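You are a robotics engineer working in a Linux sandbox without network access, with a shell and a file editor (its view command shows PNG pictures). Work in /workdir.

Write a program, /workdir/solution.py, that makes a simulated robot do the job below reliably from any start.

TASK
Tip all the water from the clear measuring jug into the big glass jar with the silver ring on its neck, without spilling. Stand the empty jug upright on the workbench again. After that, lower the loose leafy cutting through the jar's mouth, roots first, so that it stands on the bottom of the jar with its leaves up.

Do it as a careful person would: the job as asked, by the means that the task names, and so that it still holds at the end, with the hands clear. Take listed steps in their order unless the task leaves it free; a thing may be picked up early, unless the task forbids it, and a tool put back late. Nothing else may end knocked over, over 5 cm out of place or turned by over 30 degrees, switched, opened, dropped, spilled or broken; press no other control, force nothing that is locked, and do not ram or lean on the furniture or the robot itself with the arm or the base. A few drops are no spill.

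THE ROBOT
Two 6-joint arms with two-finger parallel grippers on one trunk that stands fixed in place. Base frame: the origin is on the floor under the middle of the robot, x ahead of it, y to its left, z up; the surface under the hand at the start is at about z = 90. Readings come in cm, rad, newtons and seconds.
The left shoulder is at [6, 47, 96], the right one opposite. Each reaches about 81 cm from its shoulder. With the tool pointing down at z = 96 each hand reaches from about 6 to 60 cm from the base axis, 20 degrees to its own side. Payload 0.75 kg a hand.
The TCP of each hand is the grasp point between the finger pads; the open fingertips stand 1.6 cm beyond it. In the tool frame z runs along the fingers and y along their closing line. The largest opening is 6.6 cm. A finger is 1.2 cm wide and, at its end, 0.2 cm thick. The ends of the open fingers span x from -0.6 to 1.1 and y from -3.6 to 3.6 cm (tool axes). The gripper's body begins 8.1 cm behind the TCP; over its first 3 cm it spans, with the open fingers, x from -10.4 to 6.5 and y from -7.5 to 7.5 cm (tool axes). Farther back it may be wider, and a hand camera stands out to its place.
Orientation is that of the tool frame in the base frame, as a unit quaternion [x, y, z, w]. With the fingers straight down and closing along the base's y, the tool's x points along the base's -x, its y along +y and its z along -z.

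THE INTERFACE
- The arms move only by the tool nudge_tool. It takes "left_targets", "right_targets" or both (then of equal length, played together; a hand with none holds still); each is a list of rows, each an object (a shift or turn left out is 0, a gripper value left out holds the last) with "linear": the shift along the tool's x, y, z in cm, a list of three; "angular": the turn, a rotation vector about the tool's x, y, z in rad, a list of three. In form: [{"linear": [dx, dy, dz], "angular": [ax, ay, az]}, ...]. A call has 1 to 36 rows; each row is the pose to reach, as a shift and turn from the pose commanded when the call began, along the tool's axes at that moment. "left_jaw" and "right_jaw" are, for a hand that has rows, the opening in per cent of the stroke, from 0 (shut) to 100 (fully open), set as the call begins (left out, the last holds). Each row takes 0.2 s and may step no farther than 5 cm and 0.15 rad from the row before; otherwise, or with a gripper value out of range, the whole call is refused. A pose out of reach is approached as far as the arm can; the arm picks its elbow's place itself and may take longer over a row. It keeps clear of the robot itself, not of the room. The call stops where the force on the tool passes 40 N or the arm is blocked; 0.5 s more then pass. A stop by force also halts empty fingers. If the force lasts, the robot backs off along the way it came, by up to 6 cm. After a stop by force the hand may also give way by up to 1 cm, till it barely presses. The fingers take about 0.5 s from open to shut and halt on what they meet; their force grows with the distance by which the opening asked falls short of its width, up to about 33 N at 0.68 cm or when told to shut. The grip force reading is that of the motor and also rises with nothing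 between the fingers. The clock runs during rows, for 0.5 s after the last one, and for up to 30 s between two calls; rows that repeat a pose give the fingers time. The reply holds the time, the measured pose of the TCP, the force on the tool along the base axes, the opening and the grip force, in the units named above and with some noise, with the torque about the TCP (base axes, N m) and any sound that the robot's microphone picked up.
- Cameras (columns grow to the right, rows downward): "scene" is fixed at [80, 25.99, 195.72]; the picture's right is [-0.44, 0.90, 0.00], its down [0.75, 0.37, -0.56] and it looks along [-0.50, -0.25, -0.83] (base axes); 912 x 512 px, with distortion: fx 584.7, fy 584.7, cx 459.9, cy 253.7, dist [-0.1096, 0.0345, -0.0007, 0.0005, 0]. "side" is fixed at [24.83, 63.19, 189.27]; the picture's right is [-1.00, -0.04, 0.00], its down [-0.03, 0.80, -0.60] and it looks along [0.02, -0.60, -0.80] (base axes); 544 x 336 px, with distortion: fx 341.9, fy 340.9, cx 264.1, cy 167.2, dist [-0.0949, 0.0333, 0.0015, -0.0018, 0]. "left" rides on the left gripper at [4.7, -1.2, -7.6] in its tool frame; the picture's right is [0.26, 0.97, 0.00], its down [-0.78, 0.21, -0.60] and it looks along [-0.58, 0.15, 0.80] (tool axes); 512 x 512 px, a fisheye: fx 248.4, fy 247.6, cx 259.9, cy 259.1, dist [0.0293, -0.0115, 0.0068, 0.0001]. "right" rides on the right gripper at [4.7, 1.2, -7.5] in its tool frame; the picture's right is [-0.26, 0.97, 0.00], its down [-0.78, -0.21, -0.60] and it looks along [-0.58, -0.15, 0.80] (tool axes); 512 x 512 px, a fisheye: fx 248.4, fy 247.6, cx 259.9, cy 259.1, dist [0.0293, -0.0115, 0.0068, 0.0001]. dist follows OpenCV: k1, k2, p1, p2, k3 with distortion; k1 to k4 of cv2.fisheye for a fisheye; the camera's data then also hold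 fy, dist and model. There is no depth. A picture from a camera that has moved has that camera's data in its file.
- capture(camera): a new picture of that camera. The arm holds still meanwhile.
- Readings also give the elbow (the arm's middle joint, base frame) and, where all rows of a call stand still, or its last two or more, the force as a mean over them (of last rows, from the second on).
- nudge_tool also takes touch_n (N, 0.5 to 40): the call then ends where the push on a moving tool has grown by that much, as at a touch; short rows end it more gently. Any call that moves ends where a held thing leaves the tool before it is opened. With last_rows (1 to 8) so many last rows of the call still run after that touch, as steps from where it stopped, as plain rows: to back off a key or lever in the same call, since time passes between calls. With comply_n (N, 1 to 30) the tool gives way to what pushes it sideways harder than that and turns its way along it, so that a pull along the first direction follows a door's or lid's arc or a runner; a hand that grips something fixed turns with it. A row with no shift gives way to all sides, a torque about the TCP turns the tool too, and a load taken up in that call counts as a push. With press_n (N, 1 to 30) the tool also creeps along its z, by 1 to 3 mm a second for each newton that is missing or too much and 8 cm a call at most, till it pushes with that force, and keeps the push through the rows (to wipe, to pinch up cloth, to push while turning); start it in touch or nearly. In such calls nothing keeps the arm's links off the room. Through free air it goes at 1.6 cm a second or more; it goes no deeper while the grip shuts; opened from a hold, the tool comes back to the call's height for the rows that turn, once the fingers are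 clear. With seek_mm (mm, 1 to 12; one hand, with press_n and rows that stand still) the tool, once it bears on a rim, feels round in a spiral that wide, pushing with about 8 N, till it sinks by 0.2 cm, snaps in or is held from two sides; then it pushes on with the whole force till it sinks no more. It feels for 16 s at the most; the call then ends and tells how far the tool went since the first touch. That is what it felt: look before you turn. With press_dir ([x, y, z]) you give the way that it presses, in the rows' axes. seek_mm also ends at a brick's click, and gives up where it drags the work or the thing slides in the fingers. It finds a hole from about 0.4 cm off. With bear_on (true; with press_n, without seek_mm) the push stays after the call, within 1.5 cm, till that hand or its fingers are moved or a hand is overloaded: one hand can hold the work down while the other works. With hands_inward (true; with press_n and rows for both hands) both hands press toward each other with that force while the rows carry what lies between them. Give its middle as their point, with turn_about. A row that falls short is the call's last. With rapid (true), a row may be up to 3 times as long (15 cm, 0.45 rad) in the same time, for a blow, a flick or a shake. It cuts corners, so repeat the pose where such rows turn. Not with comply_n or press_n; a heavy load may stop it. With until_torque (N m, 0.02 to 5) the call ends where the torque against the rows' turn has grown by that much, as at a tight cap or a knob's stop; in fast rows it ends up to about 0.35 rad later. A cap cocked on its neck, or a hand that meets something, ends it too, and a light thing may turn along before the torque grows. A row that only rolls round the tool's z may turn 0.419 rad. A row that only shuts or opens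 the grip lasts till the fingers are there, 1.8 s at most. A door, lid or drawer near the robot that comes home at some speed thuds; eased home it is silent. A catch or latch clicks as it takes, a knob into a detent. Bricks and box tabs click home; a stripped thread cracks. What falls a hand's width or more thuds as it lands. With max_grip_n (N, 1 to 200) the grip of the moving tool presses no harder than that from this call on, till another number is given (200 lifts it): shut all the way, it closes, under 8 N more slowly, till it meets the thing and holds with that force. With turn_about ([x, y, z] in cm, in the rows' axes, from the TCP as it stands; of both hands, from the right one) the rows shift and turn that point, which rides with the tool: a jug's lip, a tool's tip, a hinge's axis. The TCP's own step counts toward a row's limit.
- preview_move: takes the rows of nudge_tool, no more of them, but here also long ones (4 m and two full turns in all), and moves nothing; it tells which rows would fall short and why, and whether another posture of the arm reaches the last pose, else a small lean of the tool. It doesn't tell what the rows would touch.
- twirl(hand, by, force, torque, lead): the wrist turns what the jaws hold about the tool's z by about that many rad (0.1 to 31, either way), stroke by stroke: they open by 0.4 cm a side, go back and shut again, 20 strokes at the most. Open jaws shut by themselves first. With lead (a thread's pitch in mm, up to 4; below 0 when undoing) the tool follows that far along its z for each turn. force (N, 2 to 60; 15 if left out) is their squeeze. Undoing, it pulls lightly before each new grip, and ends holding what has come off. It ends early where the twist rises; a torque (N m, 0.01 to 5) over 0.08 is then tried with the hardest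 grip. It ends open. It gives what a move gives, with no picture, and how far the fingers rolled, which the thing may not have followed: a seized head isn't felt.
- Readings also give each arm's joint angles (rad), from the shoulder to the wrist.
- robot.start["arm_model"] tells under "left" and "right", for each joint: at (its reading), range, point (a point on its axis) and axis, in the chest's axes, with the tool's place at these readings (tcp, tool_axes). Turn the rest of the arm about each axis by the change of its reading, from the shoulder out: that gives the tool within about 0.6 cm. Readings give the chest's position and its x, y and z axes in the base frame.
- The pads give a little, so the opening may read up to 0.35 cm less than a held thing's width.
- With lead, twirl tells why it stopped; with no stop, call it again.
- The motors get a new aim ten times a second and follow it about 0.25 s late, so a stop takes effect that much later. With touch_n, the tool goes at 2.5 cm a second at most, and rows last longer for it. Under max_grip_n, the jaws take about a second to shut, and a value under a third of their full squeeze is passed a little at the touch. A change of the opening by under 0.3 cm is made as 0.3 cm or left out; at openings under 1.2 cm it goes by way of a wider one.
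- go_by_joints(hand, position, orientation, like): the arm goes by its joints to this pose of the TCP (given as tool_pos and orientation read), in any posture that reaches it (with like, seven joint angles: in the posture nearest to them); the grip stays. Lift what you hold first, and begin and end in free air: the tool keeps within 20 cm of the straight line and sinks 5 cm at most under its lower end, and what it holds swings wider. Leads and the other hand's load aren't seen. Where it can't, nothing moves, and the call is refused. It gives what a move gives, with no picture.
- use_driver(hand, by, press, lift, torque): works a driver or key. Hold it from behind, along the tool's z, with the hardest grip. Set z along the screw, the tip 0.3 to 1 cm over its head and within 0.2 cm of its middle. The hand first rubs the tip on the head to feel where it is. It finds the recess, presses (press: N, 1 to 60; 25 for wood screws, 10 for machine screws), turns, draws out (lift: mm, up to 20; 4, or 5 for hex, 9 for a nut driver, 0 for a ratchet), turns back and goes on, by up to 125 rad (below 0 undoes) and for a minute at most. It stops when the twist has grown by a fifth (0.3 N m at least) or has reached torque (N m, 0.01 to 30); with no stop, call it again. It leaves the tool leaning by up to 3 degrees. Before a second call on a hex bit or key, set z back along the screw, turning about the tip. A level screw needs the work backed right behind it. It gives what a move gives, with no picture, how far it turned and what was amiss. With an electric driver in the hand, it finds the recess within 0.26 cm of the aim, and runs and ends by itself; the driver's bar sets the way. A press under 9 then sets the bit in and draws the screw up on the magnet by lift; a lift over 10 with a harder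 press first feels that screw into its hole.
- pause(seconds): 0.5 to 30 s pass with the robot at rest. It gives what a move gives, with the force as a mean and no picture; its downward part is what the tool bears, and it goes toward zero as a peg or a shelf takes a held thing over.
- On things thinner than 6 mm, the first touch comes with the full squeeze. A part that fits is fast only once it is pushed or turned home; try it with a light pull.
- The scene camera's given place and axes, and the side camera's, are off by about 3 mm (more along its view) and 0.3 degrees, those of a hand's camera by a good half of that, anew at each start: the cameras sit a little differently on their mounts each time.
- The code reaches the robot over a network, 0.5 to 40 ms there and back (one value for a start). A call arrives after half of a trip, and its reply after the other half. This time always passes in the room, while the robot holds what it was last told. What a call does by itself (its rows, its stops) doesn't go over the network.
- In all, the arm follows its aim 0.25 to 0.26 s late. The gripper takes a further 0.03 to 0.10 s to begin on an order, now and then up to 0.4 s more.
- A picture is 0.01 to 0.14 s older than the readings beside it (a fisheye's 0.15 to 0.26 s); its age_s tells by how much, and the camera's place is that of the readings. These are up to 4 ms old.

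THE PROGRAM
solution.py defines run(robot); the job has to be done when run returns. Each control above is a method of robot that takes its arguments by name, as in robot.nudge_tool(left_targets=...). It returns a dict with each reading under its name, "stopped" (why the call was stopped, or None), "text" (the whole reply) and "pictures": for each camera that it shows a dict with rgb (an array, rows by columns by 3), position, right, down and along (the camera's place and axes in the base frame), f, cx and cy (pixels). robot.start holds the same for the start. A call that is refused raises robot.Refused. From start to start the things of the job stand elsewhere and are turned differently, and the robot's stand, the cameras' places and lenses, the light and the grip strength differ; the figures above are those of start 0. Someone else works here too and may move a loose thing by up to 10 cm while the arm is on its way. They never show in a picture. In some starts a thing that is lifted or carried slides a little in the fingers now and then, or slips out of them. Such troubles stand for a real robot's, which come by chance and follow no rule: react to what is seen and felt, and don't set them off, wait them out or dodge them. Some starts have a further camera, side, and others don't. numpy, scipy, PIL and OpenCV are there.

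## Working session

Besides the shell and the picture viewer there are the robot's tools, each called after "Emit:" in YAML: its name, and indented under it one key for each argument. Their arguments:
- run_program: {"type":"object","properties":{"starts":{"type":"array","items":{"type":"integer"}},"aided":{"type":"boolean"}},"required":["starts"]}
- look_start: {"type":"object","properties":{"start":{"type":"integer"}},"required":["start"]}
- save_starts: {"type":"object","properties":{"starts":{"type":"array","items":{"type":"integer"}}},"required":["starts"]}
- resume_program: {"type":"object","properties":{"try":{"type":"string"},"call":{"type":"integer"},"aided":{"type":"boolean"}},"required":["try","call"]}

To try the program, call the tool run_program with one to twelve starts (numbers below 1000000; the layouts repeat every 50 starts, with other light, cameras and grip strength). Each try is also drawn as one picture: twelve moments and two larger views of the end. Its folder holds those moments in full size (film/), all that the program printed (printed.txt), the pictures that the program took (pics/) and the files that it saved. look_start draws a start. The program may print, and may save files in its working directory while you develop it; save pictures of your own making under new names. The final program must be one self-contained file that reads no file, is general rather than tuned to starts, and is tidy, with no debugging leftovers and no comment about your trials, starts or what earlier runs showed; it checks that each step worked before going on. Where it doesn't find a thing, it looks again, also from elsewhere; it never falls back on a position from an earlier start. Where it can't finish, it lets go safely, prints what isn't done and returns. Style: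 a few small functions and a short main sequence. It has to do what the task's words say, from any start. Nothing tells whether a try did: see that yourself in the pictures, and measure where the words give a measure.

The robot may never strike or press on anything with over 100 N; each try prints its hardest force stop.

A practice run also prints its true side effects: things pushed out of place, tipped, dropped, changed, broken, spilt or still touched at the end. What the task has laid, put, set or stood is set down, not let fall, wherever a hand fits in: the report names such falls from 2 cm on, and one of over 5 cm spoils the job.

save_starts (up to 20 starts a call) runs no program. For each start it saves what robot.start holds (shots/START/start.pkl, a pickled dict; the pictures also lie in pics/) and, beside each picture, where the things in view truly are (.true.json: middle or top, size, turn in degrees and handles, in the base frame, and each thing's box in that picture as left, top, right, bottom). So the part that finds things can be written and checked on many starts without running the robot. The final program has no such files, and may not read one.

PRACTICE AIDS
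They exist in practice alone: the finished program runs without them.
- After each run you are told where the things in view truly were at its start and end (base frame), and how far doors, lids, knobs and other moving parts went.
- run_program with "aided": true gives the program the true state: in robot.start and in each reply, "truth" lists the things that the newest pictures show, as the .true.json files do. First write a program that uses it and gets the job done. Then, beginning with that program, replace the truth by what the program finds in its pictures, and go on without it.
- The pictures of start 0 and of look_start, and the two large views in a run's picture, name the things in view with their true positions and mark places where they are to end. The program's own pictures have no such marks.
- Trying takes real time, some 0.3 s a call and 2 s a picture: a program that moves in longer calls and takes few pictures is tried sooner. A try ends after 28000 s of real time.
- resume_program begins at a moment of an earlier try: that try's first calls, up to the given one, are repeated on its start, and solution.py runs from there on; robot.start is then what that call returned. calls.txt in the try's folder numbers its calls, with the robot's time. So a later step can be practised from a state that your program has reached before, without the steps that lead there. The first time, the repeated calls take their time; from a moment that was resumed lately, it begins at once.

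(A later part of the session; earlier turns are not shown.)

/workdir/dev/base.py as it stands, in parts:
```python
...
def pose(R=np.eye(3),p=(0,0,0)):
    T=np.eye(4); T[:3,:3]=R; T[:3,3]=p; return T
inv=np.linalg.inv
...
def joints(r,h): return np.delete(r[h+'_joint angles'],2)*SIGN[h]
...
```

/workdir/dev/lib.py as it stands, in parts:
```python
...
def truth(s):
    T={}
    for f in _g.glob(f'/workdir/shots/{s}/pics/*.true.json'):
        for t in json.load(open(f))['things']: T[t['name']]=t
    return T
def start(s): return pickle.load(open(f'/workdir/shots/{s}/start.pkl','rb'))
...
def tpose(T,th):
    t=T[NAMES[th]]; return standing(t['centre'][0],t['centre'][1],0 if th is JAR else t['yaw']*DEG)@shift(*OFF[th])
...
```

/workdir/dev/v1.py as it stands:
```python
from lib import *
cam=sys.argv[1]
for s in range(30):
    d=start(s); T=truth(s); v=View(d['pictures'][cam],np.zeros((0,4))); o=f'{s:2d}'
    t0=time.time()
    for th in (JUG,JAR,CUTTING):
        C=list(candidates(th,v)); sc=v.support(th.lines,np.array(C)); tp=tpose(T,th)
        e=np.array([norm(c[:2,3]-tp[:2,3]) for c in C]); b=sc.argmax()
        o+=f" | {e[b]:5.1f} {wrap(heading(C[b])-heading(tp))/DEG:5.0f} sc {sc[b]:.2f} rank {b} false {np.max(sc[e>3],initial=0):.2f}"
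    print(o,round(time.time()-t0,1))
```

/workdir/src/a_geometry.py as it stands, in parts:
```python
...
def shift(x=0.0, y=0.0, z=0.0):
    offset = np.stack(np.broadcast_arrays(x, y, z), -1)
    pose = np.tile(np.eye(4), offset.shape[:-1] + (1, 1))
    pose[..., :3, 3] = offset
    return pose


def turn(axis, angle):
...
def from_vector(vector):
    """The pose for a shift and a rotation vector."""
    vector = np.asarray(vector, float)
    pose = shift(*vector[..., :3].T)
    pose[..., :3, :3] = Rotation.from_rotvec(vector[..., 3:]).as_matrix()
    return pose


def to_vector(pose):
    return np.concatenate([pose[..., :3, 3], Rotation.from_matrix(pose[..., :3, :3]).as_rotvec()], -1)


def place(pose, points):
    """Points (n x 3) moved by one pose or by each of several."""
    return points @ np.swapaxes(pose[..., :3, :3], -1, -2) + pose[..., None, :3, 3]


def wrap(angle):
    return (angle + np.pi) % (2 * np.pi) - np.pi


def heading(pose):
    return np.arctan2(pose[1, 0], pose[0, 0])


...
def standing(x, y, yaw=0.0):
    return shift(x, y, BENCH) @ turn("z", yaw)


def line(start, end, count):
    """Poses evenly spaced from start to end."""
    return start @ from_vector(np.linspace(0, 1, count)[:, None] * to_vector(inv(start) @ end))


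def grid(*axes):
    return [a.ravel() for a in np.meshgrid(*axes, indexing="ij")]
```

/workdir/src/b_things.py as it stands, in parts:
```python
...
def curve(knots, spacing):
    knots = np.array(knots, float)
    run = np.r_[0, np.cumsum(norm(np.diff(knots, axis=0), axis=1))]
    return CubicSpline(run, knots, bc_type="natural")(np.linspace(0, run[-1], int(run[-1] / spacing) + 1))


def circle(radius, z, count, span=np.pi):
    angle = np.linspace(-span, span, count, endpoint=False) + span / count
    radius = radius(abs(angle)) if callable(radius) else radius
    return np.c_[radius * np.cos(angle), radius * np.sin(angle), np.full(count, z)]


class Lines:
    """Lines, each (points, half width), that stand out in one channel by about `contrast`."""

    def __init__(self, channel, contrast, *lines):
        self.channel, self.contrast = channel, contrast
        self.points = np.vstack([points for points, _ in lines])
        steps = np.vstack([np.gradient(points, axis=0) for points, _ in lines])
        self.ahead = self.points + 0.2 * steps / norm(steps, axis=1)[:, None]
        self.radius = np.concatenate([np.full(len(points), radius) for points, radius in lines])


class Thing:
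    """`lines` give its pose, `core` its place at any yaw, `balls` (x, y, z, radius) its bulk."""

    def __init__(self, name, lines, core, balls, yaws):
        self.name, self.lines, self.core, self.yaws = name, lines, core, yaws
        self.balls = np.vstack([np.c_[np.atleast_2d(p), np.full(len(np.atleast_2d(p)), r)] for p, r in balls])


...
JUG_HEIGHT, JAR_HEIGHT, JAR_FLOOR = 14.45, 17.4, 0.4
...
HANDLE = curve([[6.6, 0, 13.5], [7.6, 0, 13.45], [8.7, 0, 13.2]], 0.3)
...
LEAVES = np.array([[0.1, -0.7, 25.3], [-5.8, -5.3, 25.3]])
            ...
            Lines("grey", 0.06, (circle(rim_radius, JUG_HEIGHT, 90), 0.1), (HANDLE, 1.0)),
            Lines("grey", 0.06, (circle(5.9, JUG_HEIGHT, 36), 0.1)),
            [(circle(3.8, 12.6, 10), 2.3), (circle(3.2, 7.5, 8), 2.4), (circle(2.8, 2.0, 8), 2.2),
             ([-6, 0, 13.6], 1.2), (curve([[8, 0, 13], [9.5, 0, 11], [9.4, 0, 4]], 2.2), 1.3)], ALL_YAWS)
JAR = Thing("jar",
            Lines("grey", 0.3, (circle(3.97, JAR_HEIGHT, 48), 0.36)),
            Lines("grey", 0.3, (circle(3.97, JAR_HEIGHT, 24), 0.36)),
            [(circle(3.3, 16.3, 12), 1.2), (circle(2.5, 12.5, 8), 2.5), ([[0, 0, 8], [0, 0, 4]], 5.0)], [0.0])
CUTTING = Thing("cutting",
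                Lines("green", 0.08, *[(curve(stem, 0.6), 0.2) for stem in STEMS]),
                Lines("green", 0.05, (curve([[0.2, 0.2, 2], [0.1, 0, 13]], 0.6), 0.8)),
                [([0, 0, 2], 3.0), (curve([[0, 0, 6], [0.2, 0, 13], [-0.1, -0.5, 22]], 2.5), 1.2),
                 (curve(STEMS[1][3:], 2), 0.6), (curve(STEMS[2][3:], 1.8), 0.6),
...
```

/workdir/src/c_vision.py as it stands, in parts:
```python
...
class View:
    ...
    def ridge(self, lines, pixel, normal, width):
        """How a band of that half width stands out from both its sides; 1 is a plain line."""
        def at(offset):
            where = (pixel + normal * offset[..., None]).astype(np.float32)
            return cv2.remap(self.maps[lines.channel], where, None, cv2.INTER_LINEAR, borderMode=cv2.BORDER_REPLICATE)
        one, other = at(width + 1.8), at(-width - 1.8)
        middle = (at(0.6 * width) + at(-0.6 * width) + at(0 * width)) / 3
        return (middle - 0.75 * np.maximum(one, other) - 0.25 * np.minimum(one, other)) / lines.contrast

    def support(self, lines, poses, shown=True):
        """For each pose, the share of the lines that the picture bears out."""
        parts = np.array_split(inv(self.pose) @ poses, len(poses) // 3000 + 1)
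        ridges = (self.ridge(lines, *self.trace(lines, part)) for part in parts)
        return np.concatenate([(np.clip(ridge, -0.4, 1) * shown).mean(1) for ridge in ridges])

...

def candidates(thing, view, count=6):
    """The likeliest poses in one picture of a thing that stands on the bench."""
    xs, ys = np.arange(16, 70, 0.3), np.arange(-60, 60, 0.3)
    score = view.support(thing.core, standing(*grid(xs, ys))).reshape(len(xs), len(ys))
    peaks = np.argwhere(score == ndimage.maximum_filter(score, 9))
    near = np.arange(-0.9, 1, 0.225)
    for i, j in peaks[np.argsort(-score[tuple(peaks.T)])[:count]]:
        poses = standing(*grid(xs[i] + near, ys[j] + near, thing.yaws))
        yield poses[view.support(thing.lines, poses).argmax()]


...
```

View /workdir/pics/a.png

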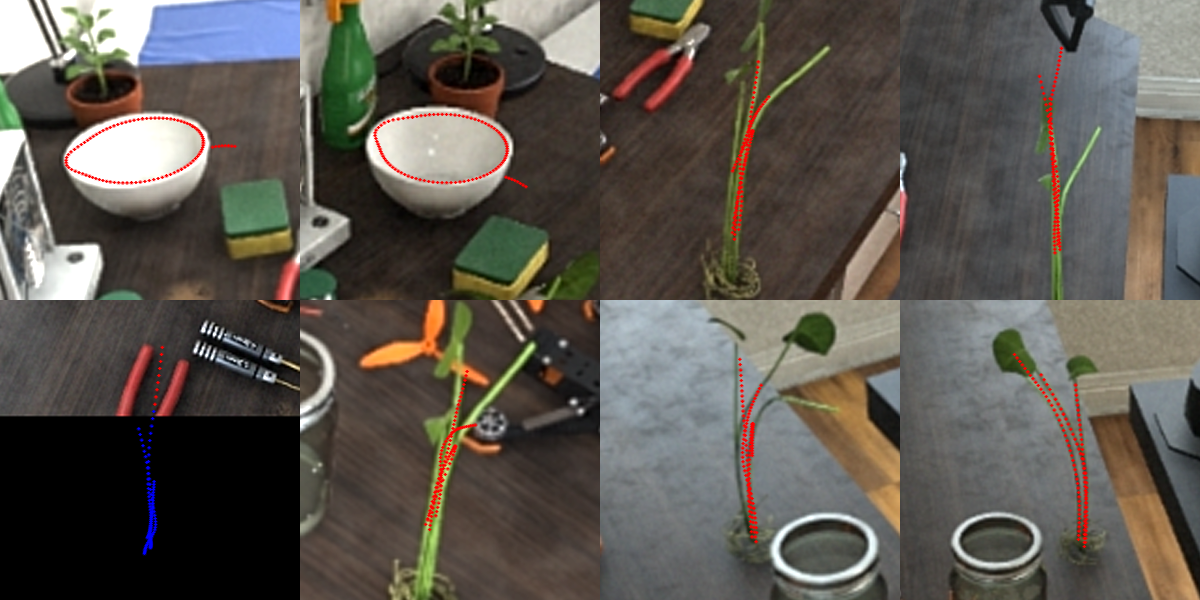

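```bash
cd /workdir/src; python3 - <<'E'
import re
s=open('b_things.py').read()
s=s.replace('''    """`lines` give its pose, `core` its place at any yaw, `balls` (x, y, z, radius) its bulk."""

    def __init__(self, name, lines, core, balls, yaws):
        self.name, self.lines, self.core, self.yaws = name, lines, core, yaws
''','''    """`lines` give its pose, `core` its place at any yaw, `patches` confirm it, `balls` are its bulk."""

    def __init__(self, name, lines, core, patches, balls, yaws):
        self.name, self.lines, self.core, self.patches, self.yaws = name, lines, core, patches, yaws
''')
s=s.replace('''            Lines("grey", 0.06, (circle(5.9, JUG_HEIGHT, 36), 0.1)),
''','''            Lines("grey", 0.06, (circle(5.9, JUG_HEIGHT, 36), 0.1)),
            Lines("grey", 0.1, (HANDLE, 1.0), *blob([0, 0, 1.5], 5.0)),
''')
s=s.replace('''            Lines("grey", 0.3, (circle(3.97, JAR_HEIGHT, 24), 0.36)),
''','''            Lines("grey", 0.3, (circle(3.97, JAR_HEIGHT, 24), 0.36)),
            Lines("green", 0.03, *blob([0, 0, 1.5], 5.0)),
''')
s=s.replace('''Lines("green", 0.08, *[''','''Lines("green", 0.05, *[''')
s=s.replace('''                Lines("green", 0.05, (curve([[0.2, 0.2, 2], [0.1, 0, 13]], 0.6), 0.8)),
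''','''                Lines("green", 0.05, (curve([[0.2, 0.2, 4], [0.1, 0, 13]], 0.7), 0.8), *blob([0, 0, 2], 3.0)),
                Lines("green", 0.08, *blob([0, 0, 2], 3.0), *blob(LEAVES[0], 1.8), *blob(LEAVES[1], 2.8)),
''')
s=s.replace('''class Lines:''','''def blob(centre, radius):
    """A round patch, as three short wide lines that cross."""
    return [(centre + np.outer([-0.15, 0.15], radius * axis), radius) for axis in np.eye(3)]


class Lines:''')
open('b_things.py','w').write(s)
s=open('c_vision.py').read()
s=s.replace('''cv2.INTER_LINEAR, borderMode=cv2.BORDER_REPLICATE)''','''cv2.INTER_LINEAR, borderValue=9)''')
s=s.replace('''(middle - 0.75 * np.maximum(one, other) - 0.25 * np.minimum(one, other)) / lines.contrast''','''(middle - np.maximum(one, other)) / lines.contrast''')
s=s.replace('''def candidates(thing, view, count=6):''','''def likeness(thing, view, poses):
    return 0.7 * view.support(thing.lines, poses) + 0.3 * view.support(thing.patches, poses)


def candidates(thing, view, count=6):''')
s=s.replace("yield poses[view.support(thing.lines, poses).argmax()]","yield poses[likeness(thing, view, poses).argmax()]")
open('c_vision.py','w').write(s)
E
cd ../dev; sed -i 's/sc=v.support(th.lines,np.array(C)); tp/sc=likeness(th,v,np.array(C)); tp/' v1.py; python3 v1.py scene
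```

```text
 0 |   0.4    -2 sc 0.84 rank 0 false 0.28 |   0.4     0 sc 0.98 rank 0 false 0.11 |   0.2    -5 sc 0.64 rank 0 false 0.00 4.0
 1 |   0.6     2 sc 0.72 rank 0 false 0.35 |   1.3     0 sc 0.98 rank 1 false 0.12 |   1.2     0 sc 0.43 rank 0 false 0.10 3.8
 2 |   0.5     1 sc 0.76 rank 0 false 0.30 |   0.5     0 sc 1.00 rank 0 false 0.13 |   0.5    -2 sc 0.63 rank 1 false 0.29 3.9
 3 |   0.6    -2 sc 0.72 rank 0 false 0.46 |   0.7     0 sc 1.00 rank 0 false 0.21 |   0.7     1 sc 0.66 rank 0 false 0.18 3.7
 4 |   0.5     2 sc 0.85 rank 0 false 0.35 |   0.6     0 sc 0.98 rank 1 false 0.22 |   0.2    -2 sc 0.79 rank 2 false 0.19 3.7
 5 |  81.4   -68 sc 0.47 rank 1 false 0.47 |   0.8     0 sc 1.00 rank 0 false 0.19 |   1.7    -1 sc 0.81 rank 0 false 0.49 3.4
 6 |   0.8    -3 sc 0.81 rank 0 false 0.33 |   1.1     0 sc 0.97 rank 1 false 0.26 |   1.0     4 sc 0.74 rank 0 false 0.31 4.1
 7 |   0.3    -2 sc 0.85 rank 0 false 0.37 |   0.3     0 sc 0.98 rank 0 false 0.23 |   0.3    -1 sc 0.56 rank 0 false 0.29 4.3
 8 |   0.8     2 sc 0.79 rank 0 false 0.23 |   0.6     0 sc 1.00 rank 0 false 0.17 |   0.5     1 sc 0.71 rank 0 false 0.18 3.6
 9 |   0.5    -1 sc 0.78 rank 0 false 0.32 |   0.6     0 sc 0.96 rank 0 false 0.22 |   0.9     2 sc 0.73 rank 0 false 0.31 4.2
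10 |   0.1     2 sc 0.74 rank 0 false 0.33 |   0.4     0 sc 1.00 rank 0 false 0.16 |   0.4    -1 sc 0.49 rank 0 false 0.13 4.1
11 |   0.9     1 sc 0.56 rank 0 false 0.41 |   1.0     0 sc 0.99 rank 0 false 0.28 |   1.2    -1 sc 0.74 rank 5 false 0.00 4.3
12 |   0.7     0 sc 0.73 rank 0 false 0.33 |   0.8     0 sc 1.00 rank 0 false 0.19 |   0.8    -1 sc 0.72 rank 0 false 0.34 4.0
13 |   0.3     0 sc 0.66 rank 0 false 0.25 |   0.3     0 sc 0.97 rank 0 false 0.14 |   0.3    -1 sc 0.79 rank 0 false 0.19 5.0
14 |   0.5  -177 sc 0.47 rank 0 false 0.32 |   0.5     0 sc 0.96 rank 0 false 0.16 |   1.4     3 sc 0.60 rank 0 false 0.28 4.0
15 |   1.0     4 sc 0.82 rank 0 false 0.29 |   0.9     0 sc 0.96 rank 0 false 0.36 |   1.1     5 sc 0.78 rank 2 false 0.26 3.9
16 |   0.5     1 sc 0.83 rank 0 false 0.22 |   0.5     0 sc 1.00 rank 0 false 0.16 |   0.2     1 sc 0.69 rank 5 false 0.29 4.0
17 |   0.3    -3 sc 0.44 rank 0 false 0.36 |   0.2     0 sc 1.00 rank 0 false 0.27 |   1.0    -9 sc 0.71 rank 1 false 0.41 4.0
18 |   0.6    -2 sc 0.57 rank 0 false 0.35 |   1.1     0 sc 0.99 rank 0 false 0.19 |   0.9    -1 sc 0.61 rank 0 false 0.30 4.0
19 |   0.3     3 sc 0.88 rank 0 false 0.35 |   0.5     0 sc 1.00 rank 0 false 0.22 |   0.2    -6 sc 0.41 rank 0 false 0.13 4.0
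20 |   0.2    -4 sc 0.52 rank 0 false 0.31 |   0.7     0 sc 0.95 rank 0 false 0.45 |   0.1   -11 sc 0.52 rank 0 false 0.38 3.9
21 |   0.4    -1 sc 0.67 rank 0 false 0.38 |   0.3     0 sc 0.98 rank 0 false 0.16 |   2.6  -156 sc 0.51 rank 2 false 0.00 4.3
22 |   0.1     1 sc 0.74 rank 0 false 0.26 |   0.3     0 sc 1.00 rank 0 false 0.22 |   0.2     0 sc 0.69 rank 0 false 0.21 4.3
23 |   0.6    -1 sc 0.88 rank 0 false 0.41 |   0.8     0 sc 0.99 rank 0 false 0.21 |   1.9     2 sc 0.69 rank 1 false 0.33 4.2
24 |   1.3     2 sc 0.58 rank 0 false 0.30 |   1.0     0 sc 0.92 rank 0 false 0.22 |   1.0    -2 sc 0.72 rank 0 false 0.26 4.4
25 |   0.4    -2 sc 0.79 rank 0 false 0.31 |   0.9     0 sc 1.00 rank 0 false 0.15 |   0.8     5 sc 0.52 rank 5 false 0.49 4.7
26 |   0.5     2 sc 0.65 rank 0 false 0.36 |   0.6     0 sc 1.00 rank 0 false 0.13 |   0.9    -1 sc 0.56 rank 0 false 0.35 4.2
27 |   0.5     0 sc 0.74 rank 0 false 0.37 |   0.3     0 sc 1.00 rank 0 false 0.09 |   0.5    -2 sc 0.79 rank 0 false 0.23 4.2
28 |   0.4    -0 sc 0.63 rank 1 false 0.40 |   0.4     0 sc 0.99 rank 1 false 0.39 |   0.4    -1 sc 0.58 rank 0 false 0.12 4.8
29 |   0.7     5 sc 0.71 rank 0 false 0.32 |   0.6     0 sc 0.95 rank 0 false 0.44 |   0.8     3 sc 0.53 rank 0 false 0.00 4.6
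```

```bash
cd /workdir/src; cat > d_kinematics.py <<'E'
# ---------------------------------------------------------------- the arm's model

SHOULDER = {"left": np.array([6.0, 47.0, 96.0]), "right": np.array([6.0, -47.0, 96.0])}
JOINT_SIGN = {"left": np.array([-1, 1, 1, -1, 1, -1]), "right": np.ones(6)}
LOWEST = np.array([-3.05, -1.81, 0.035, -3.05, -1.83, -3.05])
HIGHEST = np.array([3.05, 1.22, 3.1, 3.05, 2.2, 3.05])
UPPER_ARM, FOREARM, HAND = np.array([5.96, 0.0, 30.0]), 30.0, 19.97
LEVEL = turn("y", np.pi / 2)
STROKE = 6.6


def links(side, joints):
    """The poses of elbow, wrist and tool."""
    q = np.moveaxis(joints, -1, 0)
    elbow = shift(*SHOULDER[side]) @ turn("z", q[0]) @ turn("y", q[1]) @ shift(*UPPER_ARM) @ turn("y", q[2] - np.pi / 2)
    wrist = elbow @ shift(FOREARM) @ turn("x", q[3]) @ turn("y", q[4])
    return elbow, wrist, wrist @ turn("x", q[5]) @ shift(HAND) @ LEVEL


def solve(side, path, bend):
    """Joints along tool paths (..., n, 4, 4) with the wrist bent one way (+1 or -1), and the reach to spare."""
    wrist = path[..., :3, 3] - HAND * path[..., :3, 2] - SHOULDER[side]
    upper, offset = norm(UPPER_ARM), np.arctan2(UPPER_ARM[0], UPPER_ARM[2])
    out, distance = norm(wrist[..., :2], axis=-1), norm(wrist, axis=-1)
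    fold = np.arccos(np.clip((distance ** 2 - upper ** 2 - FOREARM ** 2) / (2 * upper * FOREARM), -1, 1))
    swing = np.arctan2(wrist[..., 1], wrist[..., 0])
    tip = np.arctan2(out, wrist[..., 2]) - np.arctan2(FOREARM * np.sin(fold), upper + FOREARM * np.cos(fold)) - offset
    rest = turn("y", np.pi / 2 - tip - fold - offset) @ turn("z", -swing) @ path @ inv(LEVEL)
    twist = np.unwrap(np.arctan2(bend * rest[..., 1, 0], -bend * rest[..., 2, 0]))
    roll = np.unwrap(np.arctan2(bend * rest[..., 0, 1], bend * rest[..., 0, 2]))
    flex = bend * np.arccos(np.clip(rest[..., 0, 0], -1, 1))
    return np.stack([swing, tip, fold + offset, twist, flex, roll], -1), upper + FOREARM - distance


def ease_of(joints, spare):
    """How well the arm can follow paths: 1 with ease, 0 just about, less not at all."""
    stops = np.minimum(joints - LOWEST, HIGHEST - joints).min(-1)
    return np.min([(stops - 0.08) / 0.25, (spare - 0.8) / 3, (abs(joints[..., 4]) - 0.15) / 0.3], 0).min(-1)


def gripper_balls(opening):
    y = opening / 2
    fingers = [(x, s * (y + out), z, r) for s in (-1, 1) for x, out, z, r in
               [(0, 0.2, 1.0, 0.6), (0, 0.6, -0.3, 1.0), (0, 1.1, -2, 1.6), (1.3, 1.4, -4.3, 1.6), (-1.3, 1.4, -4.3, 1.6)]]
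    rail = [(0, y, -8.3, 2.5) for y in (-6, -3, 0, 3, 6)]
    cameras = [(5, 0, -7.8, 2.0), (-5, 0, -12, 2.0), (-8.5, 0, -11.5, 3.2)]
    return np.array(fingers + rail + cameras + [(-1, 0, -12, 3.0), (0, 0, -16, 3.5), (0, 0, -20, 3.6)])


def place_balls(pose, balls):
    centres = place(pose, balls[:, :3])
    return np.concatenate([centres, np.broadcast_to(balls[:, 3:], centres.shape[:-1] + (1,))], -1)


def arm_balls(side, joints, tool_balls):
    elbow, _, tool = links(side, joints)
    forearm = np.array([(x, 0, 0, 3.6) for x in range(0, 30, 5)])
    return np.concatenate([place_balls(elbow, forearm), place_balls(tool, tool_balls)], -2)


def gap(balls, others):
    """The least distance between balls (..., n, 4) and others (m, 4)."""
    squares = (np.sum(balls[..., :3] ** 2, -1)[..., None] + np.sum(others[:, :3] ** 2, -1)
               - 2 * balls[..., :3] @ others[:, :3].T)
    return np.min(np.sqrt(np.maximum(squares, 0)) - balls[..., 3:] - others[:, 3], axis=(-1, -2))


E
cat > g_pourplan.py <<'E'
# ---------------------------------------------------------------- planning the pour

WALL_SLOPE, RIM_GRIP = 4.5 * DEG, 1.8
READY_TILT, EMPTY_TILT = 42 * DEG, 102 * DEG


def rim_grasp(angle, slant, flip):
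    """The tool in the jug's frame, astride the wall at `angle` from the handle, slanted along the rim."""
    astride = turn("z", angle) @ shift(5.8, 0, JUG_HEIGHT) @ turn("y", np.pi + WALL_SLOPE) @ shift(z=RIM_GRIP)
    return astride @ turn("x", slant) @ turn("z", flip * np.pi / 2)


def pouring(jar, bearing, tilt):
    """The jug tipped by `tilt` with its lip over the jar's mouth and its body toward `bearing`."""
    back = np.interp(tilt / DEG, [10, 42, 50], [9.0, 2.0, 0.9])
    above = np.interp(tilt / DEG, [10, 42, 55, 70], [3.0, 3.2, 2.3, 1.7])
    return (standing(*jar[:2, 3], bearing) @ shift(back, 0, JAR_HEIGHT + above)
            @ turn("y", -tilt) @ shift(*-LIP))


def carrying(jug, jar, bearing, way):
    """The jug's way from the bench round the jar to where tipping begins; `way` adds whole turns."""
    end = pouring(jar, bearing, np.array(10 * DEG))
    polar = [complex(*(pose[:2, 3] - jar[:2, 3])) for pose in (jug, end)]
    share = np.linspace(0, 1, 13)
    spot = polar[0] * (polar[1] / polar[0]) ** share
    yaw = heading(jug) + share * (wrap(bearing - heading(jug)) + 2 * np.pi * way)
    height = jug[2, 3] + 4 + (end[2, 3] - jug[2, 3] - 4) * share
    across = shift(jar[0, 3] + spot.real, jar[1, 3] + spot.imag, height) @ turn("z", yaw) @ turn("y", -10 * DEG * share)
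    return np.concatenate([[jug], across, pouring(jar, bearing, np.linspace(10 * DEG, READY_TILT, 5)[1:])])


E
cd ../dev; cat > p1.py <<'E'
from lib import *
q=np.array([.3,.2,1.2,.5,-.7,1.]); print(solve('left',links('left',q)[2][None],-1))
G=[(a,l) for a in (45,65,90,110) for l in (0,20,40,55)]
print('      ',' '.join(f'{a:3d}/{l:2d}' for a,l in G))
gb=gripper_balls(.3)
for s in range(30):
    T=truth(s); jug,jar,cut=[tpose(T,t) for t in (JUG,JAR,CUTTING)]
    B=np.arange(-170,181,10)*DEG
    P=np.array([np.concatenate([carrying(jug,jar,b,w),pouring(jar,b,np.linspace(READY_TILT,EMPTY_TILT,8))]) for b in B for w in (-1,0,1)])
    jarb,cutb=place_balls(jar,JAR.balls),place_balls(cut,CUTTING.balls)
    jb=place_balls(P,JUG.balls); base=np.minimum((gap(jb,cutb).min(-1)-1.5)/3,(gap(jb[:,:14],jarb).min(-1)-1.)/2)
    o=f'{s:2d} {norm(jar[:2,3]-SHOULDER["left"][:2]):3.0f}'
    for a,l in G:
        best=-9
        for sg,flip,bend in product((1,-1),(1,-1),(1,-1)):
            g=rim_grasp(sg*a*DEG,sg*l*DEG,flip); path=P@g; path=np.concatenate([path[:,:1]@shift(z=-7),path],1)
            J,sp=solve('left',path,bend); e=np.minimum(ease_of(J,sp),base); k=np.nonzero(e>max(best,-1))[0]
            if len(k):
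                ab=arm_balls('left',J[k],gb); e=np.min([e[k],(gap(ab,cutb).min(-1)-1.5)/3,(gap(ab,jarb).min(-1)-.5)/2],0); best=max(best,e.max())
        o+=f' {best:6.2f}'
    print(o)
print(rim_grasp(45*DEG,40*DEG,1)@shift(z=-20))
E
time python3 p1.py
```

```text
(array([[ 0.3,  0.2,  1.2,  0.5, -0.7,  1. ]]), array([7.47]))
        45/ 0  45/20  45/40  45/55  65/ 0  65/20  65/40  65/55  90/ 0  90/20  90/40  90/55 110/ 0 110/20 110/40 110/55
 0  50   0.40   1.47   0.86   0.41   0.79   1.29   0.14  -0.52   0.85   0.10  -0.42  -0.86   0.11  -1.32  -1.41  -1.76
 1  67  -9.00  -9.00  -0.44   0.24  -9.00  -9.00  -0.71  -9.00  -9.00  -9.00  -9.00  -9.00  -9.00  -9.00  -9.00  -9.00
 2  54  -0.50   0.66  -0.57  -9.00   0.07   0.02  -9.00  -9.00   0.46  -0.89  -9.00  -9.00   0.11  -9.00  -9.00  -9.00
 3  61  -9.00  -0.24   0.86   0.41  -9.00  -0.16   0.14  -0.52  -9.00  -0.63  -0.42  -0.86  -9.00  -9.00  -9.00  -1.76
 4  61  -9.00  -0.22   0.86   0.41  -9.00  -0.14   0.14  -0.52  -9.00  -0.59  -0.42  -0.86  -9.00  -9.00  -9.00  -1.76
 5  52   0.07   1.27   0.44  -0.11   0.32   0.72  -0.47  -9.00   0.78   0.04  -9.00  -9.00   0.11  -1.32  -9.00  -9.00
 6  59  -9.00   0.10   0.86   0.41  -9.00   0.31   0.14  -0.52  -0.67  -0.14  -0.42  -0.86  -0.65  -1.41  -1.48  -1.76
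 7  58  -9.00   0.31   0.86   0.41  -9.00   0.37   0.14  -0.52  -0.61  -0.05  -0.69  -9.00  -0.58  -1.32  -1.48  -9.00
 8  60  -9.00  -0.15   0.86   0.41  -9.00  -0.09   0.14  -0.52  -9.00  -0.55  -0.42  -0.86  -9.00  -9.00  -9.00  -1.76
 9  47   0.71   1.66   0.86   0.41   0.71   1.32   0.14  -0.52   1.21   0.10  -0.42  -0.86   0.11  -1.32  -1.48  -1.76
10  54  -0.36   1.18   0.86   0.41   0.22   1.21   0.14  -0.52   0.35   0.10  -0.42  -0.86   0.07  -1.32  -1.48  -1.76
11  52   0.07   1.37   0.86   0.41   0.46   1.25   0.14  -0.52   0.51   0.10  -0.42  -0.86   0.08  -1.32  -1.41  -1.76
12  62  -9.00  -0.70   0.62   0.29  -9.00  -0.65  -0.54  -9.00  -9.00  -9.00  -9.00  -9.00  -9.00  -9.00  -9.00  -9.00
13  55  -0.78   1.15   0.86   0.41  -0.20   1.11   0.14  -0.52   0.24   0.10  -0.42  -0.86   0.02  -1.32  -1.48  -1.76
14  49   0.51   1.57   0.86   0.41   0.75   1.30   0.14  -0.52   1.11   0.10  -0.42  -0.86   0.11  -1.32  -1.46  -1.76
15  56  -0.87   0.93   0.86   0.35  -0.29   0.93   0.14  -0.52   0.15   0.10  -0.42  -0.86   0.08  -1.32  -1.46  -1.76
16  61  -9.00  -0.36   0.86   0.41  -9.00  -0.25   0.14  -0.52  -9.00  -0.68  -0.99  -9.00  -9.00  -9.00  -9.00  -9.00
17  50   0.36   1.61   0.86   0.41   0.68   1.32   0.14  -0.52   0.84   0.10  -0.42  -0.86   0.08  -1.32  -1.47  -1.76
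18  49   0.57   1.69   0.86   0.41   0.76   1.32   0.14  -0.52   0.90   0.10  -0.42  -0.86   0.11  -1.32  -1.48  -1.76
19  59  -9.00   0.03   0.86   0.41  -9.00   0.09   0.14  -0.52  -0.90  -0.39  -0.42  -0.86  -0.87  -9.00  -9.00  -1.76
20  51   0.34   1.37   0.86   0.41   0.62   1.29   0.14  -0.52   0.82   0.10  -0.42  -0.86   0.11  -1.32  -1.48  -1.76
21  51   0.31   1.30   0.55   0.04   0.59   0.92  -0.05  -0.69   0.74   0.10  -0.70  -9.00   0.11  -1.32  -1.46  -9.00
22  58  -9.00   0.28  -9.00  -9.00  -0.90  -9.00  -9.00  -9.00  -0.50  -9.00  -9.00  -9.00  -0.45  -9.00  -9.00  -9.00
23  54  -0.44   1.46   0.86   0.21   0.10   1.05   0.14  -0.52   0.56   0.10  -0.42  -0.86   0.11  -1.32  -1.39  -1.76
24  51   0.25   1.48   0.86   0.41   0.47   1.29   0.14  -0.52   0.80   0.10  -0.42  -0.86   0.08  -1.32  -1.48  -1.76
25  53  -0.30   1.38   0.86   0.41   0.27   1.06   0.14  -0.52   0.49   0.10  -9.00  -9.00   0.08  -9.00  -9.00  -9.00
26  71  -9.00  -9.00  -9.00  -0.51  -9.00  -9.00  -9.00  -9.00  -9.00  -9.00  -9.00  -9.00  -9.00  -9.00  -9.00  -9.00
27  52   0.13   1.59   0.86   0.41   0.43   1.23   0.14  -0.52   0.72   0.10  -0.42  -0.86   0.11  -1.32  -1.41  -1.76
28  53  -0.03   1.37   0.86   0.41   0.47   1.29   0.14  -0.52   0.63   0.10  -0.42  -0.86   0.08  -1.32  -1.44  -1.76
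29  61  -9.00  -0.38   0.86   0.41  -9.00  -0.31   0.14  -0.52  -9.00  -0.78  -0.42  -0.86  -9.00  -9.00  -9.00  -1.76
[[-0.58  0.7   0.41 -4.24]
 [ 0.51  0.7  -0.5  13.94]
 [-0.64 -0.08 -0.76 27.93]
 [ 0.    0.    0.    1.  ]]
real	0m18.357s
user	0m16.408s
sys	0m0.442s
```

```bash
cd /workdir/src; cat > c_vision.py <<'E'
# ---------------------------------------------------------------- seeing

class Frame:
    """A pose that a fit may correct: parent, pivot, a correction within `doubt`, then offset."""

    def __init__(self, pivot, doubt, parent=None, offset=np.eye(4)):
        self.pivot, self.doubt, self.parent, self.offset = pivot, np.array(doubt), parent, offset
        self.error = np.zeros(6)

    def chain(self):
        return [self] + (self.parent.chain() if self.parent else [])

    def pose(self, errors=None):
        error = errors[self] if errors else self.error
        own = self.pivot @ from_vector(error * self.doubt) @ self.offset
        return self.parent.pose(errors) @ own if self.parent else own


def camera_pose(picture):
    axes = Rotation.from_matrix(np.array([picture[k] for k in ("right", "down", "along")], float).T)
    return from_vector(np.r_[picture["position"], axes.as_rotvec()])


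class View:
    """A picture and its camera's frame; `balls` are the robot's parts, which hide what lies behind them."""

    def __init__(self, picture, frame, balls):
        self.frame, self.size = frame, np.array(picture["rgb"].shape[1::-1])
        self.focal = np.array([picture["f"], picture.get("fy", picture["f"])])
        self.centre = np.array([picture["cx"], picture["cy"]])
        self.dist = np.r_[picture.get("dist", []), np.zeros(5)]
        self.fisheye = picture.get("model") == "fisheye"
        balls = place_balls(inv(frame.pose()), balls)
        self.balls = balls[norm(balls[:, :3], axis=1) > balls[:, 3] + 0.5]
        rgb = cv2.GaussianBlur(picture["rgb"].astype(np.float32), (0, 0), 0.8 if self.fisheye else 0.65)
        grey = rgb.mean(2)
        green = (rgb[..., 1] - (rgb[..., 0] + rgb[..., 2]) / 2) / (cv2.blur(grey, (7, 7)) + 25)
        self.maps = {"grey": np.log(grey + 15), "green": green}

    def pixels(self, points):
        """The pixels of points given in the camera's frame."""
        k, x, y, z = self.dist, points[..., 0], points[..., 1], points[..., 2]
        if self.fisheye:
            off = np.hypot(x, y) + 1e-9
            angle = np.arctan2(off, z)
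            scale = angle * np.polyval([k[3], k[2], k[1], k[0], 1], angle ** 2) / off
            u, v = x * scale, y * scale
        else:
            x, y = x / z, y / z
            r2 = x * x + y * y
            scale = np.polyval([k[4], k[1], k[0], 1], r2)
            u = x * scale + 2 * k[2] * x * y + k[3] * (r2 + 2 * x * x)
            v = y * scale + 2 * k[3] * x * y + k[2] * (r2 + 2 * y * y)
        return np.stack([u, v], -1) * self.focal + self.centre

    def sees(self, points):
        """Which points, given in the camera's frame, lie in the picture and are not hidden."""
        pixel, distance = self.pixels(points), norm(points, axis=-1)
        inside = np.all((pixel > 4) & (pixel < self.size - 5), -1) & (points[:, 2] > 0.45 * distance)
        along = points / distance[:, None] @ self.balls[:, :3].T
        hit = np.sum(self.balls[:, :3] ** 2, 1) - along ** 2 < (0.85 * self.balls[:, 3]) ** 2
        return inside & ~np.any(hit & (along > 0) & (along < distance[:, None]), 1)

    def trace(self, lines, local):
        """Pixels, normals and half widths of lines at poses given in the camera's frame."""
        points = place(local, lines.points)
        pixel = self.pixels(points)
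        step = self.pixels(place(local, lines.ahead)) - pixel
        normal = step[..., ::-1] * [1, -1] / (norm(step, axis=-1, keepdims=True) + 1e-9)
        return pixel, normal, lines.radius * self.focal[0] / norm(points, axis=-1)

    def ridge(self, lines, pixel, normal, width):
        """How a band of that half width stands out from both its sides; 1 is a plain line."""
        def at(offset):
            where = (pixel + normal * offset[..., None]).astype(np.float32)
            return cv2.remap(self.maps[lines.channel], where, None, cv2.INTER_LINEAR, borderValue=9)
        middle = np.minimum((at(0.6 * width) + at(-0.6 * width) + at(0 * width)) / 3, 9)
        flank = 1.15 * width + 1.7
        return (middle - np.maximum(at(flank), at(-flank))) / lines.contrast

    def support(self, lines, poses):
        """For each pose, the share of the lines that the picture bears out."""
        parts = np.array_split(inv(self.frame.pose()) @ poses, len(poses) // 3000 + 1)
        return np.concatenate([np.clip(self.ridge(lines, *self.trace(lines, p)), -0.4, 1).mean(1) for p in parts])


def likeness(thing, view, poses):
    return 0.7 * view.support(thing.lines, poses) + 0.3 * view.support(thing.patches, poses)


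def candidates(thing, view, count=6):
    """The likeliest poses in one picture of a thing that stands on the bench."""
    xs, ys = np.arange(16, 70, 0.3), np.arange(-60, 60, 0.3)
    score = view.support(thing.core, standing(*grid(xs, ys))).reshape(len(xs), len(ys))
    peaks = np.argwhere(score == ndimage.maximum_filter(score, 9))
    near = np.arange(-0.9, 1, 0.225)
    for i, j in peaks[np.argsort(-score[tuple(peaks.T)])[:count]]:
        poses = standing(*grid(xs[i] + near, ys[j] + near, thing.yaws))
        yield poses[likeness(thing, view, poses).argmax()]


class Sight:
    """One thing in one view, with the marks where the picture has its lines."""

    def __init__(self, view, thing, frame):
        self.view, self.lines, self.frame = view, thing.lines, frame
        self.marks, self.support, self.shown = None, 0.0, 0.0

    def local(self, errors=None):
        return inv(self.view.frame.pose(errors)) @ self.frame.pose(errors)

    def slopes(self, frames, normal):
        """The lines' pixels, and how far they move along `normal` with each error of the frames."""
        steps = 1e-3 * np.eye(6 * len(frames) + 1)[:, 1:]
        errors = {frame: frame.error + steps[:, 6 * i:6 * i + 6] for i, frame in enumerate(frames)}
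        pixel = self.view.pixels(place(self.local(errors), self.lines.points))
        return pixel[0], np.sum((pixel[1:] - pixel[0]) * normal, -1).T / 1e-3

    def match(self, frames, spread):
        """Look across the lines for the best match that errors of covariance `spread` allow."""
        pixel, normal, width = self.view.trace(self.lines, self.local())
        shown = self.view.sees(place(self.local(), self.lines.points))
        self.marks, self.support, self.shown = None, 0.0, shown.mean()
        if shown.sum() < 10:
            return
        sway, size, _ = np.linalg.svd(self.slopes(frames, normal)[1] @ np.linalg.cholesky(spread) * shown[:, None], False)
        sway = sway[:, :6] * size[:6]
        reach = int(min(3 * norm(sway, axis=1).max(), 70)) + 4
        across = np.arange(-2 * reach, 2 * reach + 1) / 2
        profile = self.view.ridge(self.lines, pixel + across[:, None, None] * normal, normal, width)
        best = best_sway(np.clip(profile[:, shown], 0, 1), sway[shown])
        near = np.where(abs(across[:, None] - sway @ best) <= 1.5 + width / 4, profile, -1)
        weight = np.clip(near.max(0), 0, 1) * shown
        self.support = weight.sum() / shown.sum()
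        if self.support > 0.3:
            self.marks = pixel + across[near.argmax(0), None] * normal, normal, weight / (1 + width / 4)

    def equations(self, frames):
        """Weighted rows and right-hand sides that pull the lines onto their marks."""
        marks, normal, weight = self.marks
        pixel, slopes = self.slopes(frames, normal)
        miss = np.sum((marks - pixel) * normal, -1)
        weight = weight / np.sqrt(1 + np.minimum(miss * weight, 4 * np.median(abs(miss)) + 3) ** 2)
        return slopes * weight[:, None], miss * weight


def best_sway(profile, sway):
    """The mix of sways that lays the lines on the highest ridges of their profiles, coarse to fine."""
    rng, middle, each = np.random.default_rng(0), len(profile) // 2, np.arange(len(sway))
    mean, root = np.zeros(sway.shape[1]), 1.2 * np.eye(sway.shape[1])
    for _ in range(7):
        slack = max(0.25 * np.mean(norm(sway @ root, axis=1)), 0.5)
        wide = ndimage.gaussian_filter1d(ndimage.maximum_filter1d(profile, int(2 * slack) | 1, 0), slack, 0)
        tried = mean + rng.standard_normal((2500, len(mean))) @ root.T
        index = np.clip(np.rint(2 * tried @ sway.T).astype(int) + middle, 0, 2 * middle)
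        score = wide[index, each].mean(1) - 0.003 * np.sum(tried ** 2, 1)
        top = tried[np.argsort(-score)[:50]]
        mean, root = top[:12].mean(0), np.linalg.cholesky(np.cov(top.T) + 1e-9 * np.eye(len(mean)))
    return top[0]


def fit(sights):
    """Correct the frames of cameras and things together, till the things' lines lie on the pictures."""
    frames = list(dict.fromkeys(f for s in sights for f in s.view.frame.chain() + s.frame.chain()))

    def system(chosen):
        parts = [sight.equations(frames) for sight in chosen if sight.marks]
        rows = np.vstack([np.eye(6 * len(frames))] + [rows for rows, _ in parts])
        sides = np.concatenate([-frame.error for frame in frames] + [sides for _, sides in parts])
        return rows.T @ rows, rows.T @ sides

    for scale, sight in product((1, 0.4, 0.12), sights):
        sight.match(frames, scale ** 2 * inv(system([s for s in sights if s is not sight])[0]))
        for _ in range(3):
            for frame, step in zip(frames, np.linalg.solve(*system(sights)).reshape(-1, 6)):
                frame.error = frame.error + step


E
cat > e_arm.py <<'E'
# ---------------------------------------------------------------- moving

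FAST, CAREFUL, SLOW = (3.5, 0.12), (1.6, 0.06), (0.6, 0.03)


def timed(path, pace):
    """Rows along a path that start and end gently; `pace` is the most cm and rad in a row."""
    steps = to_vector(inv(path[:-1]) @ path[1:])
    cost = np.maximum(norm(steps[:, :3], axis=1) / pace[0], norm(steps[:, 3:], axis=1) / pace[1])
    spent = np.r_[0, np.cumsum(cost + 1e-6)]
    count = int(spent[-1]) + 3
    speed = np.minimum(np.minimum(np.arange(count) + 1, count - np.arange(count)), 3)
    index = np.interp(spent[-1] * np.cumsum(speed) / speed.sum(), spent, np.arange(len(path)))
    first = np.minimum(index.astype(int), len(steps) - 1)
    return path[first] @ from_vector(steps[first] * (index - first)[:, None])


class Arm:
    """One arm. `bias` leads from the tool's reading to its true pose, `hold` from there to what it holds."""

    def __init__(self, robot, side):
        self.robot, self.side = robot, side
        self.note(robot.start)
        self.command, self.bias = self.reading, np.eye(4)
        self.mount = inv(self.reading) @ camera_pose(robot.start["pictures"][side])
        self.home, self.held, self.hold = self.joints, None, None

    def note(self, reply):
        rotation = Rotation.from_quat(reply[self.side + "_orientation"]).as_rotvec()
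        self.reading = from_vector(np.r_[reply[self.side + "_tool_pos"], rotation])
        self.joints = np.delete(reply[self.side + "_joint angles"], 2) * JOINT_SIGN[self.side]
        self.opening = reply[self.side + "_grip_width"]

    @property
    def pose(self):
        return self.reading @ self.bias

    def balls(self):
        return arm_balls(self.side, self.joints, place_balls(self.bias, gripper_balls(self.opening)))

    def send(self, poses, **options):
        """One call through commanded poses; gives why it stopped early, or None."""
        rows = [{"linear": v[:3].tolist(), "angular": v[3:].tolist()} for v in to_vector(inv(self.command) @ poses)]
        reply = self.robot.nudge_tool(**{self.side + "_targets": rows}, **options)
        self.note(reply)
        self.command = self.reading if reply["stopped"] else poses[-1]
        return reply["stopped"]

    def follow(self, path, pace=CAREFUL, **options):
        """Take the true tool through poses, keeping the lead that the command has on the reading."""
        path = np.reshape(path, (-1, 4, 4)) @ inv(self.bias)
        path[:, :3, 3] += self.command[:3, 3] - self.reading[:3, 3]
        path[:, :3, :3] = self.command[:3, :3] @ self.reading[:3, :3].T @ path[:, :3, :3]
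        rows = timed(np.concatenate([[self.command], path]), pace)
        for part in np.array_split(rows, (len(rows) - 1) // min(36, int(2.8 / pace[1])) + 1):
            stopped = self.send(part, **options)
            if stopped:
                return stopped
        return None

    def settle(self, target, within=0.15):
        for _ in range(4):
            miss = to_vector(inv(self.pose) @ target)
            if norm(miss[:3]) < within and norm(miss[3:]) < 4 * within * DEG:
                break
            self.follow(target, SLOW)

    def swing(self, joints):
        """Go by the joints, straight to these angles."""
        goal = links(self.side, joints)[2]
        reply = self.robot.go_by_joints(
            hand=self.side, position=goal[:3, 3].tolist(), orientation=Rotation.from_matrix(goal[:3, :3]).as_quat().tolist(),
            like=np.insert(joints * JOINT_SIGN[self.side], 2, 0).tolist())
        self.note(reply)
        self.command = self.reading if reply["stopped"] else goal
        return reply["stopped"]

    def jaws(self, opening, force=200):
        self.send(np.array([self.command] * 5), max_grip_n=force, **{self.side + "_jaw": 100 * opening / STROKE})


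E
cat > f_scene.py <<'E'
# ---------------------------------------------------------------- what is where

FIXED_DOUBT = [0.25] * 3 + [0.2 * DEG] * 3
HAND_DOUBT = [0.5] * 3 + [3 * DEG] * 3
MOUNT_DOUBT = [0.05] * 3 + [0.1 * DEG] * 3
STANDING_DOUBT = [0.8, 0.8, 0.1, 0.2 * DEG, 0.2 * DEG, 5 * DEG]
HOLD_DOUBT = [0.3, 0.15, 0.3] + [3 * DEG] * 3


class Scene:
    """The two arms and where the things are believed to be."""

    def __init__(self, robot):
        self.robot = robot
        self.arms = {side: Arm(robot, side) for side in SHOULDER}
        self.fixed = [name for name in robot.start["pictures"] if name not in SHOULDER]
        self.places = {}

    def where(self, thing):
        holder = self.holder(thing)
        return holder.pose @ holder.hold if holder else self.places[thing]

    def holder(self, thing):
        return next((arm for arm in self.arms.values() if arm.held is thing), None)

    def capture(self, cameras):
        return {name: self.robot.capture(camera=name)["pictures"][name] for name in cameras}

    def views(self, pictures):
        """Views of the pictures, and the frames of the hands that carry cameras or things."""
        balls = np.vstack([arm.balls() for arm in self.arms.values()])
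        hands, views = {side: Frame(arm.pose, HAND_DOUBT) for side, arm in self.arms.items()}, {}
        for name, picture in pictures.items():
            if name in hands:
                frame = Frame(self.arms[name].mount, MOUNT_DOUBT, hands[name])
            else:
                frame = Frame(camera_pose(picture), FIXED_DOUBT)
            views[name] = View(picture, frame, balls)
        return views, hands

    def measure(self, pictures, things):
        """Fit the things to the pictures and keep the result; gives their sights by thing and camera."""
        views, hands = self.views(pictures)
        frames = {}
        for thing in things:
            arm = self.holder(thing)
            frames[thing] = (Frame(np.eye(4), HOLD_DOUBT, hands[arm.side], arm.hold) if arm
                             else Frame(self.places[thing], STANDING_DOUBT))
        sights = {(thing, name): Sight(view, thing, frames[thing]) for thing in things for name, view in views.items()}
        fit(list(sights.values()))
        for side, arm in self.arms.items():
            arm.bias = inv(arm.reading) @ hands[side].pose()
        for thing, frame in frames.items():
            arm = self.holder(thing)
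            if arm:
                arm.hold = inv(arm.pose) @ frame.pose()
            else:
                self.places[thing] = frame.pose()
        return sights


E
cd ../dev; cat > dbg.py <<'E'


# ---- debugging harness
import pickle, time
np.set_printoptions(precision=2, suppress=True, linewidth=200)
NAMES = {JUG: 'measuring jug', JAR: 'big mason jar', CUTTING: 'pothos cutting'}
OFF = {JUG: (-1.5, 0, 0), JAR: (0, 0, 0), CUTTING: (4.5, 2, 0)}
def tpose(T, th):
    t = T[NAMES[th]]
    return standing(t['centre'][0], t['centre'][1], 0 if th is JAR else t['yaw'] * DEG) @ shift(*OFF[th])
def vec(p): v = to_vector(p); return np.r_[v[:3], v[3:] / DEG]
class Spy:
    def __init__(s, robot):
        s.r = robot; s.start = robot.start; s.Refused = robot.Refused; s.T = {}; s.n = 0; s.t = 0; s.last = robot.start; s.see(robot.start)
    def see(s, r):
        for t in r.get('truth', []): s.T[t['name']] = t
        s.t = r.get('t', s.t)
        if 't' in r: s.last = r
    def tell(s, th):
        t = s.T.get(NAMES[th]); return t and (t['centre'], t['yaw'], t['tilt'], t['foot_top_z'][0])
    def __getattr__(s, k):
        def f(**a):
            s.n += 1; r = getattr(s.r, k)(**a); s.see(r)
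            if r.get('stopped'): print('   call', s.n, k, 'STOPPED', r['stopped'])
            extra = [l for l in r['text'].split('\n') if not l.startswith(('left_', 'right_', 't:', 'chest', 'left joints allow', 'right joints allow', 'taken'))]
            if extra: print('   call', s.n, k, extra)
            return r
        return f
def sup(sights): return ' '.join(f'{t.name}/{c}:{s.support:.2f}*{s.shown:.1f}' for (t, c), s in sights.items())
E
cat > e3.py <<'E'
def run(robot):
    robot=Spy(robot); sc=Scene(robot); L=sc.arms['left']
    for th in NAMES: sc.places[th]=tpose(robot.T,th)
    def look(tag,cams=('scene','left')):
        s=sc.measure(sc.capture(cams),[JUG]); print(robot.n,tag,sup(s),'bias',vec(L.bias),'w',L.opening,'truth',robot.tell(JUG))
    for a,l in ((45,40),(90,0),(40,55),(55,20)):
        jug=sc.places[JUG]; best=None
        for sg,flip,bend in product((1,-1),(1,-1),(1,-1)):
            g=rim_grasp(sg*a*DEG,sg*l*DEG,flip)
            tilt=np.concatenate([[jug],shift(z=5)@jug@shift(z=10)@turn('y',-np.linspace(0,48*DEG,6))@shift(z=-10)])
            path=np.concatenate([[jug@g@shift(z=-9)],tilt@g]); J,sp=solve('left',path,bend)
            e=min(ease_of(J,sp),gap(arm_balls('left',J,gripper_balls(3)),place_balls(sc.places[JAR],JAR.balls)).min()/2)
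            if best is None or e>best[0]: best=(e,g,tilt,J,sg,flip)
        e,g,tilt,J,sg,flip=best; print('GRASP',a,l,sg,flip,e)
        up=J[0].copy(); up[1]-=.45; mid=L.joints.copy(); mid[1]-=.3
        L.swing(mid); L.swing(up); L.swing(J[0]); L.jaws(4.5)
        look('pre')
        L.follow(sc.places[JUG]@g@shift(z=-5)); look('pre2')
        jug=sc.places[JUG]
        L.follow(jug@g); print(' miss',vec(inv(jug@g)@L.pose)); L.settle(jug@g); print(' miss',vec(inv(jug@g)@L.pose)); look('at',('left',))
        L.jaws(0); L.held,L.hold=JUG,inv(L.pose)@sc.places[JUG]
        def slip(tag): look(tag,('left',)); print('     tool in jug vs plan',vec(inv(g)@inv(L.hold)),'lag',L.command[:3,3]-L.reading[:3,3])
        slip('shut'); down=L.pose
        L.follow(tilt[1]@g); slip('up')
        L.follow(tilt[2:]@g); slip('tilted'); look('tilted',('scene','side','left'))
        robot.pause(seconds=5); slip('waited')
        L.follow(tilt[:0:-1]@g); slip('back')
        L.follow(shift(z=1)@jug@inv(L.hold)); L.settle(shift(z=1)@jug@inv(L.hold)); L.follow(shift(z=-.3)@jug@inv(L.hold),SLOW); slip('down')
        sc.places[JUG]=jug; L.held=None; L.jaws(4); L.follow(L.pose@shift(z=-9)); look('left')
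E
cat ../src/*.py dbg.py e3.py > ../solution.py
```

```text
(no output)
```

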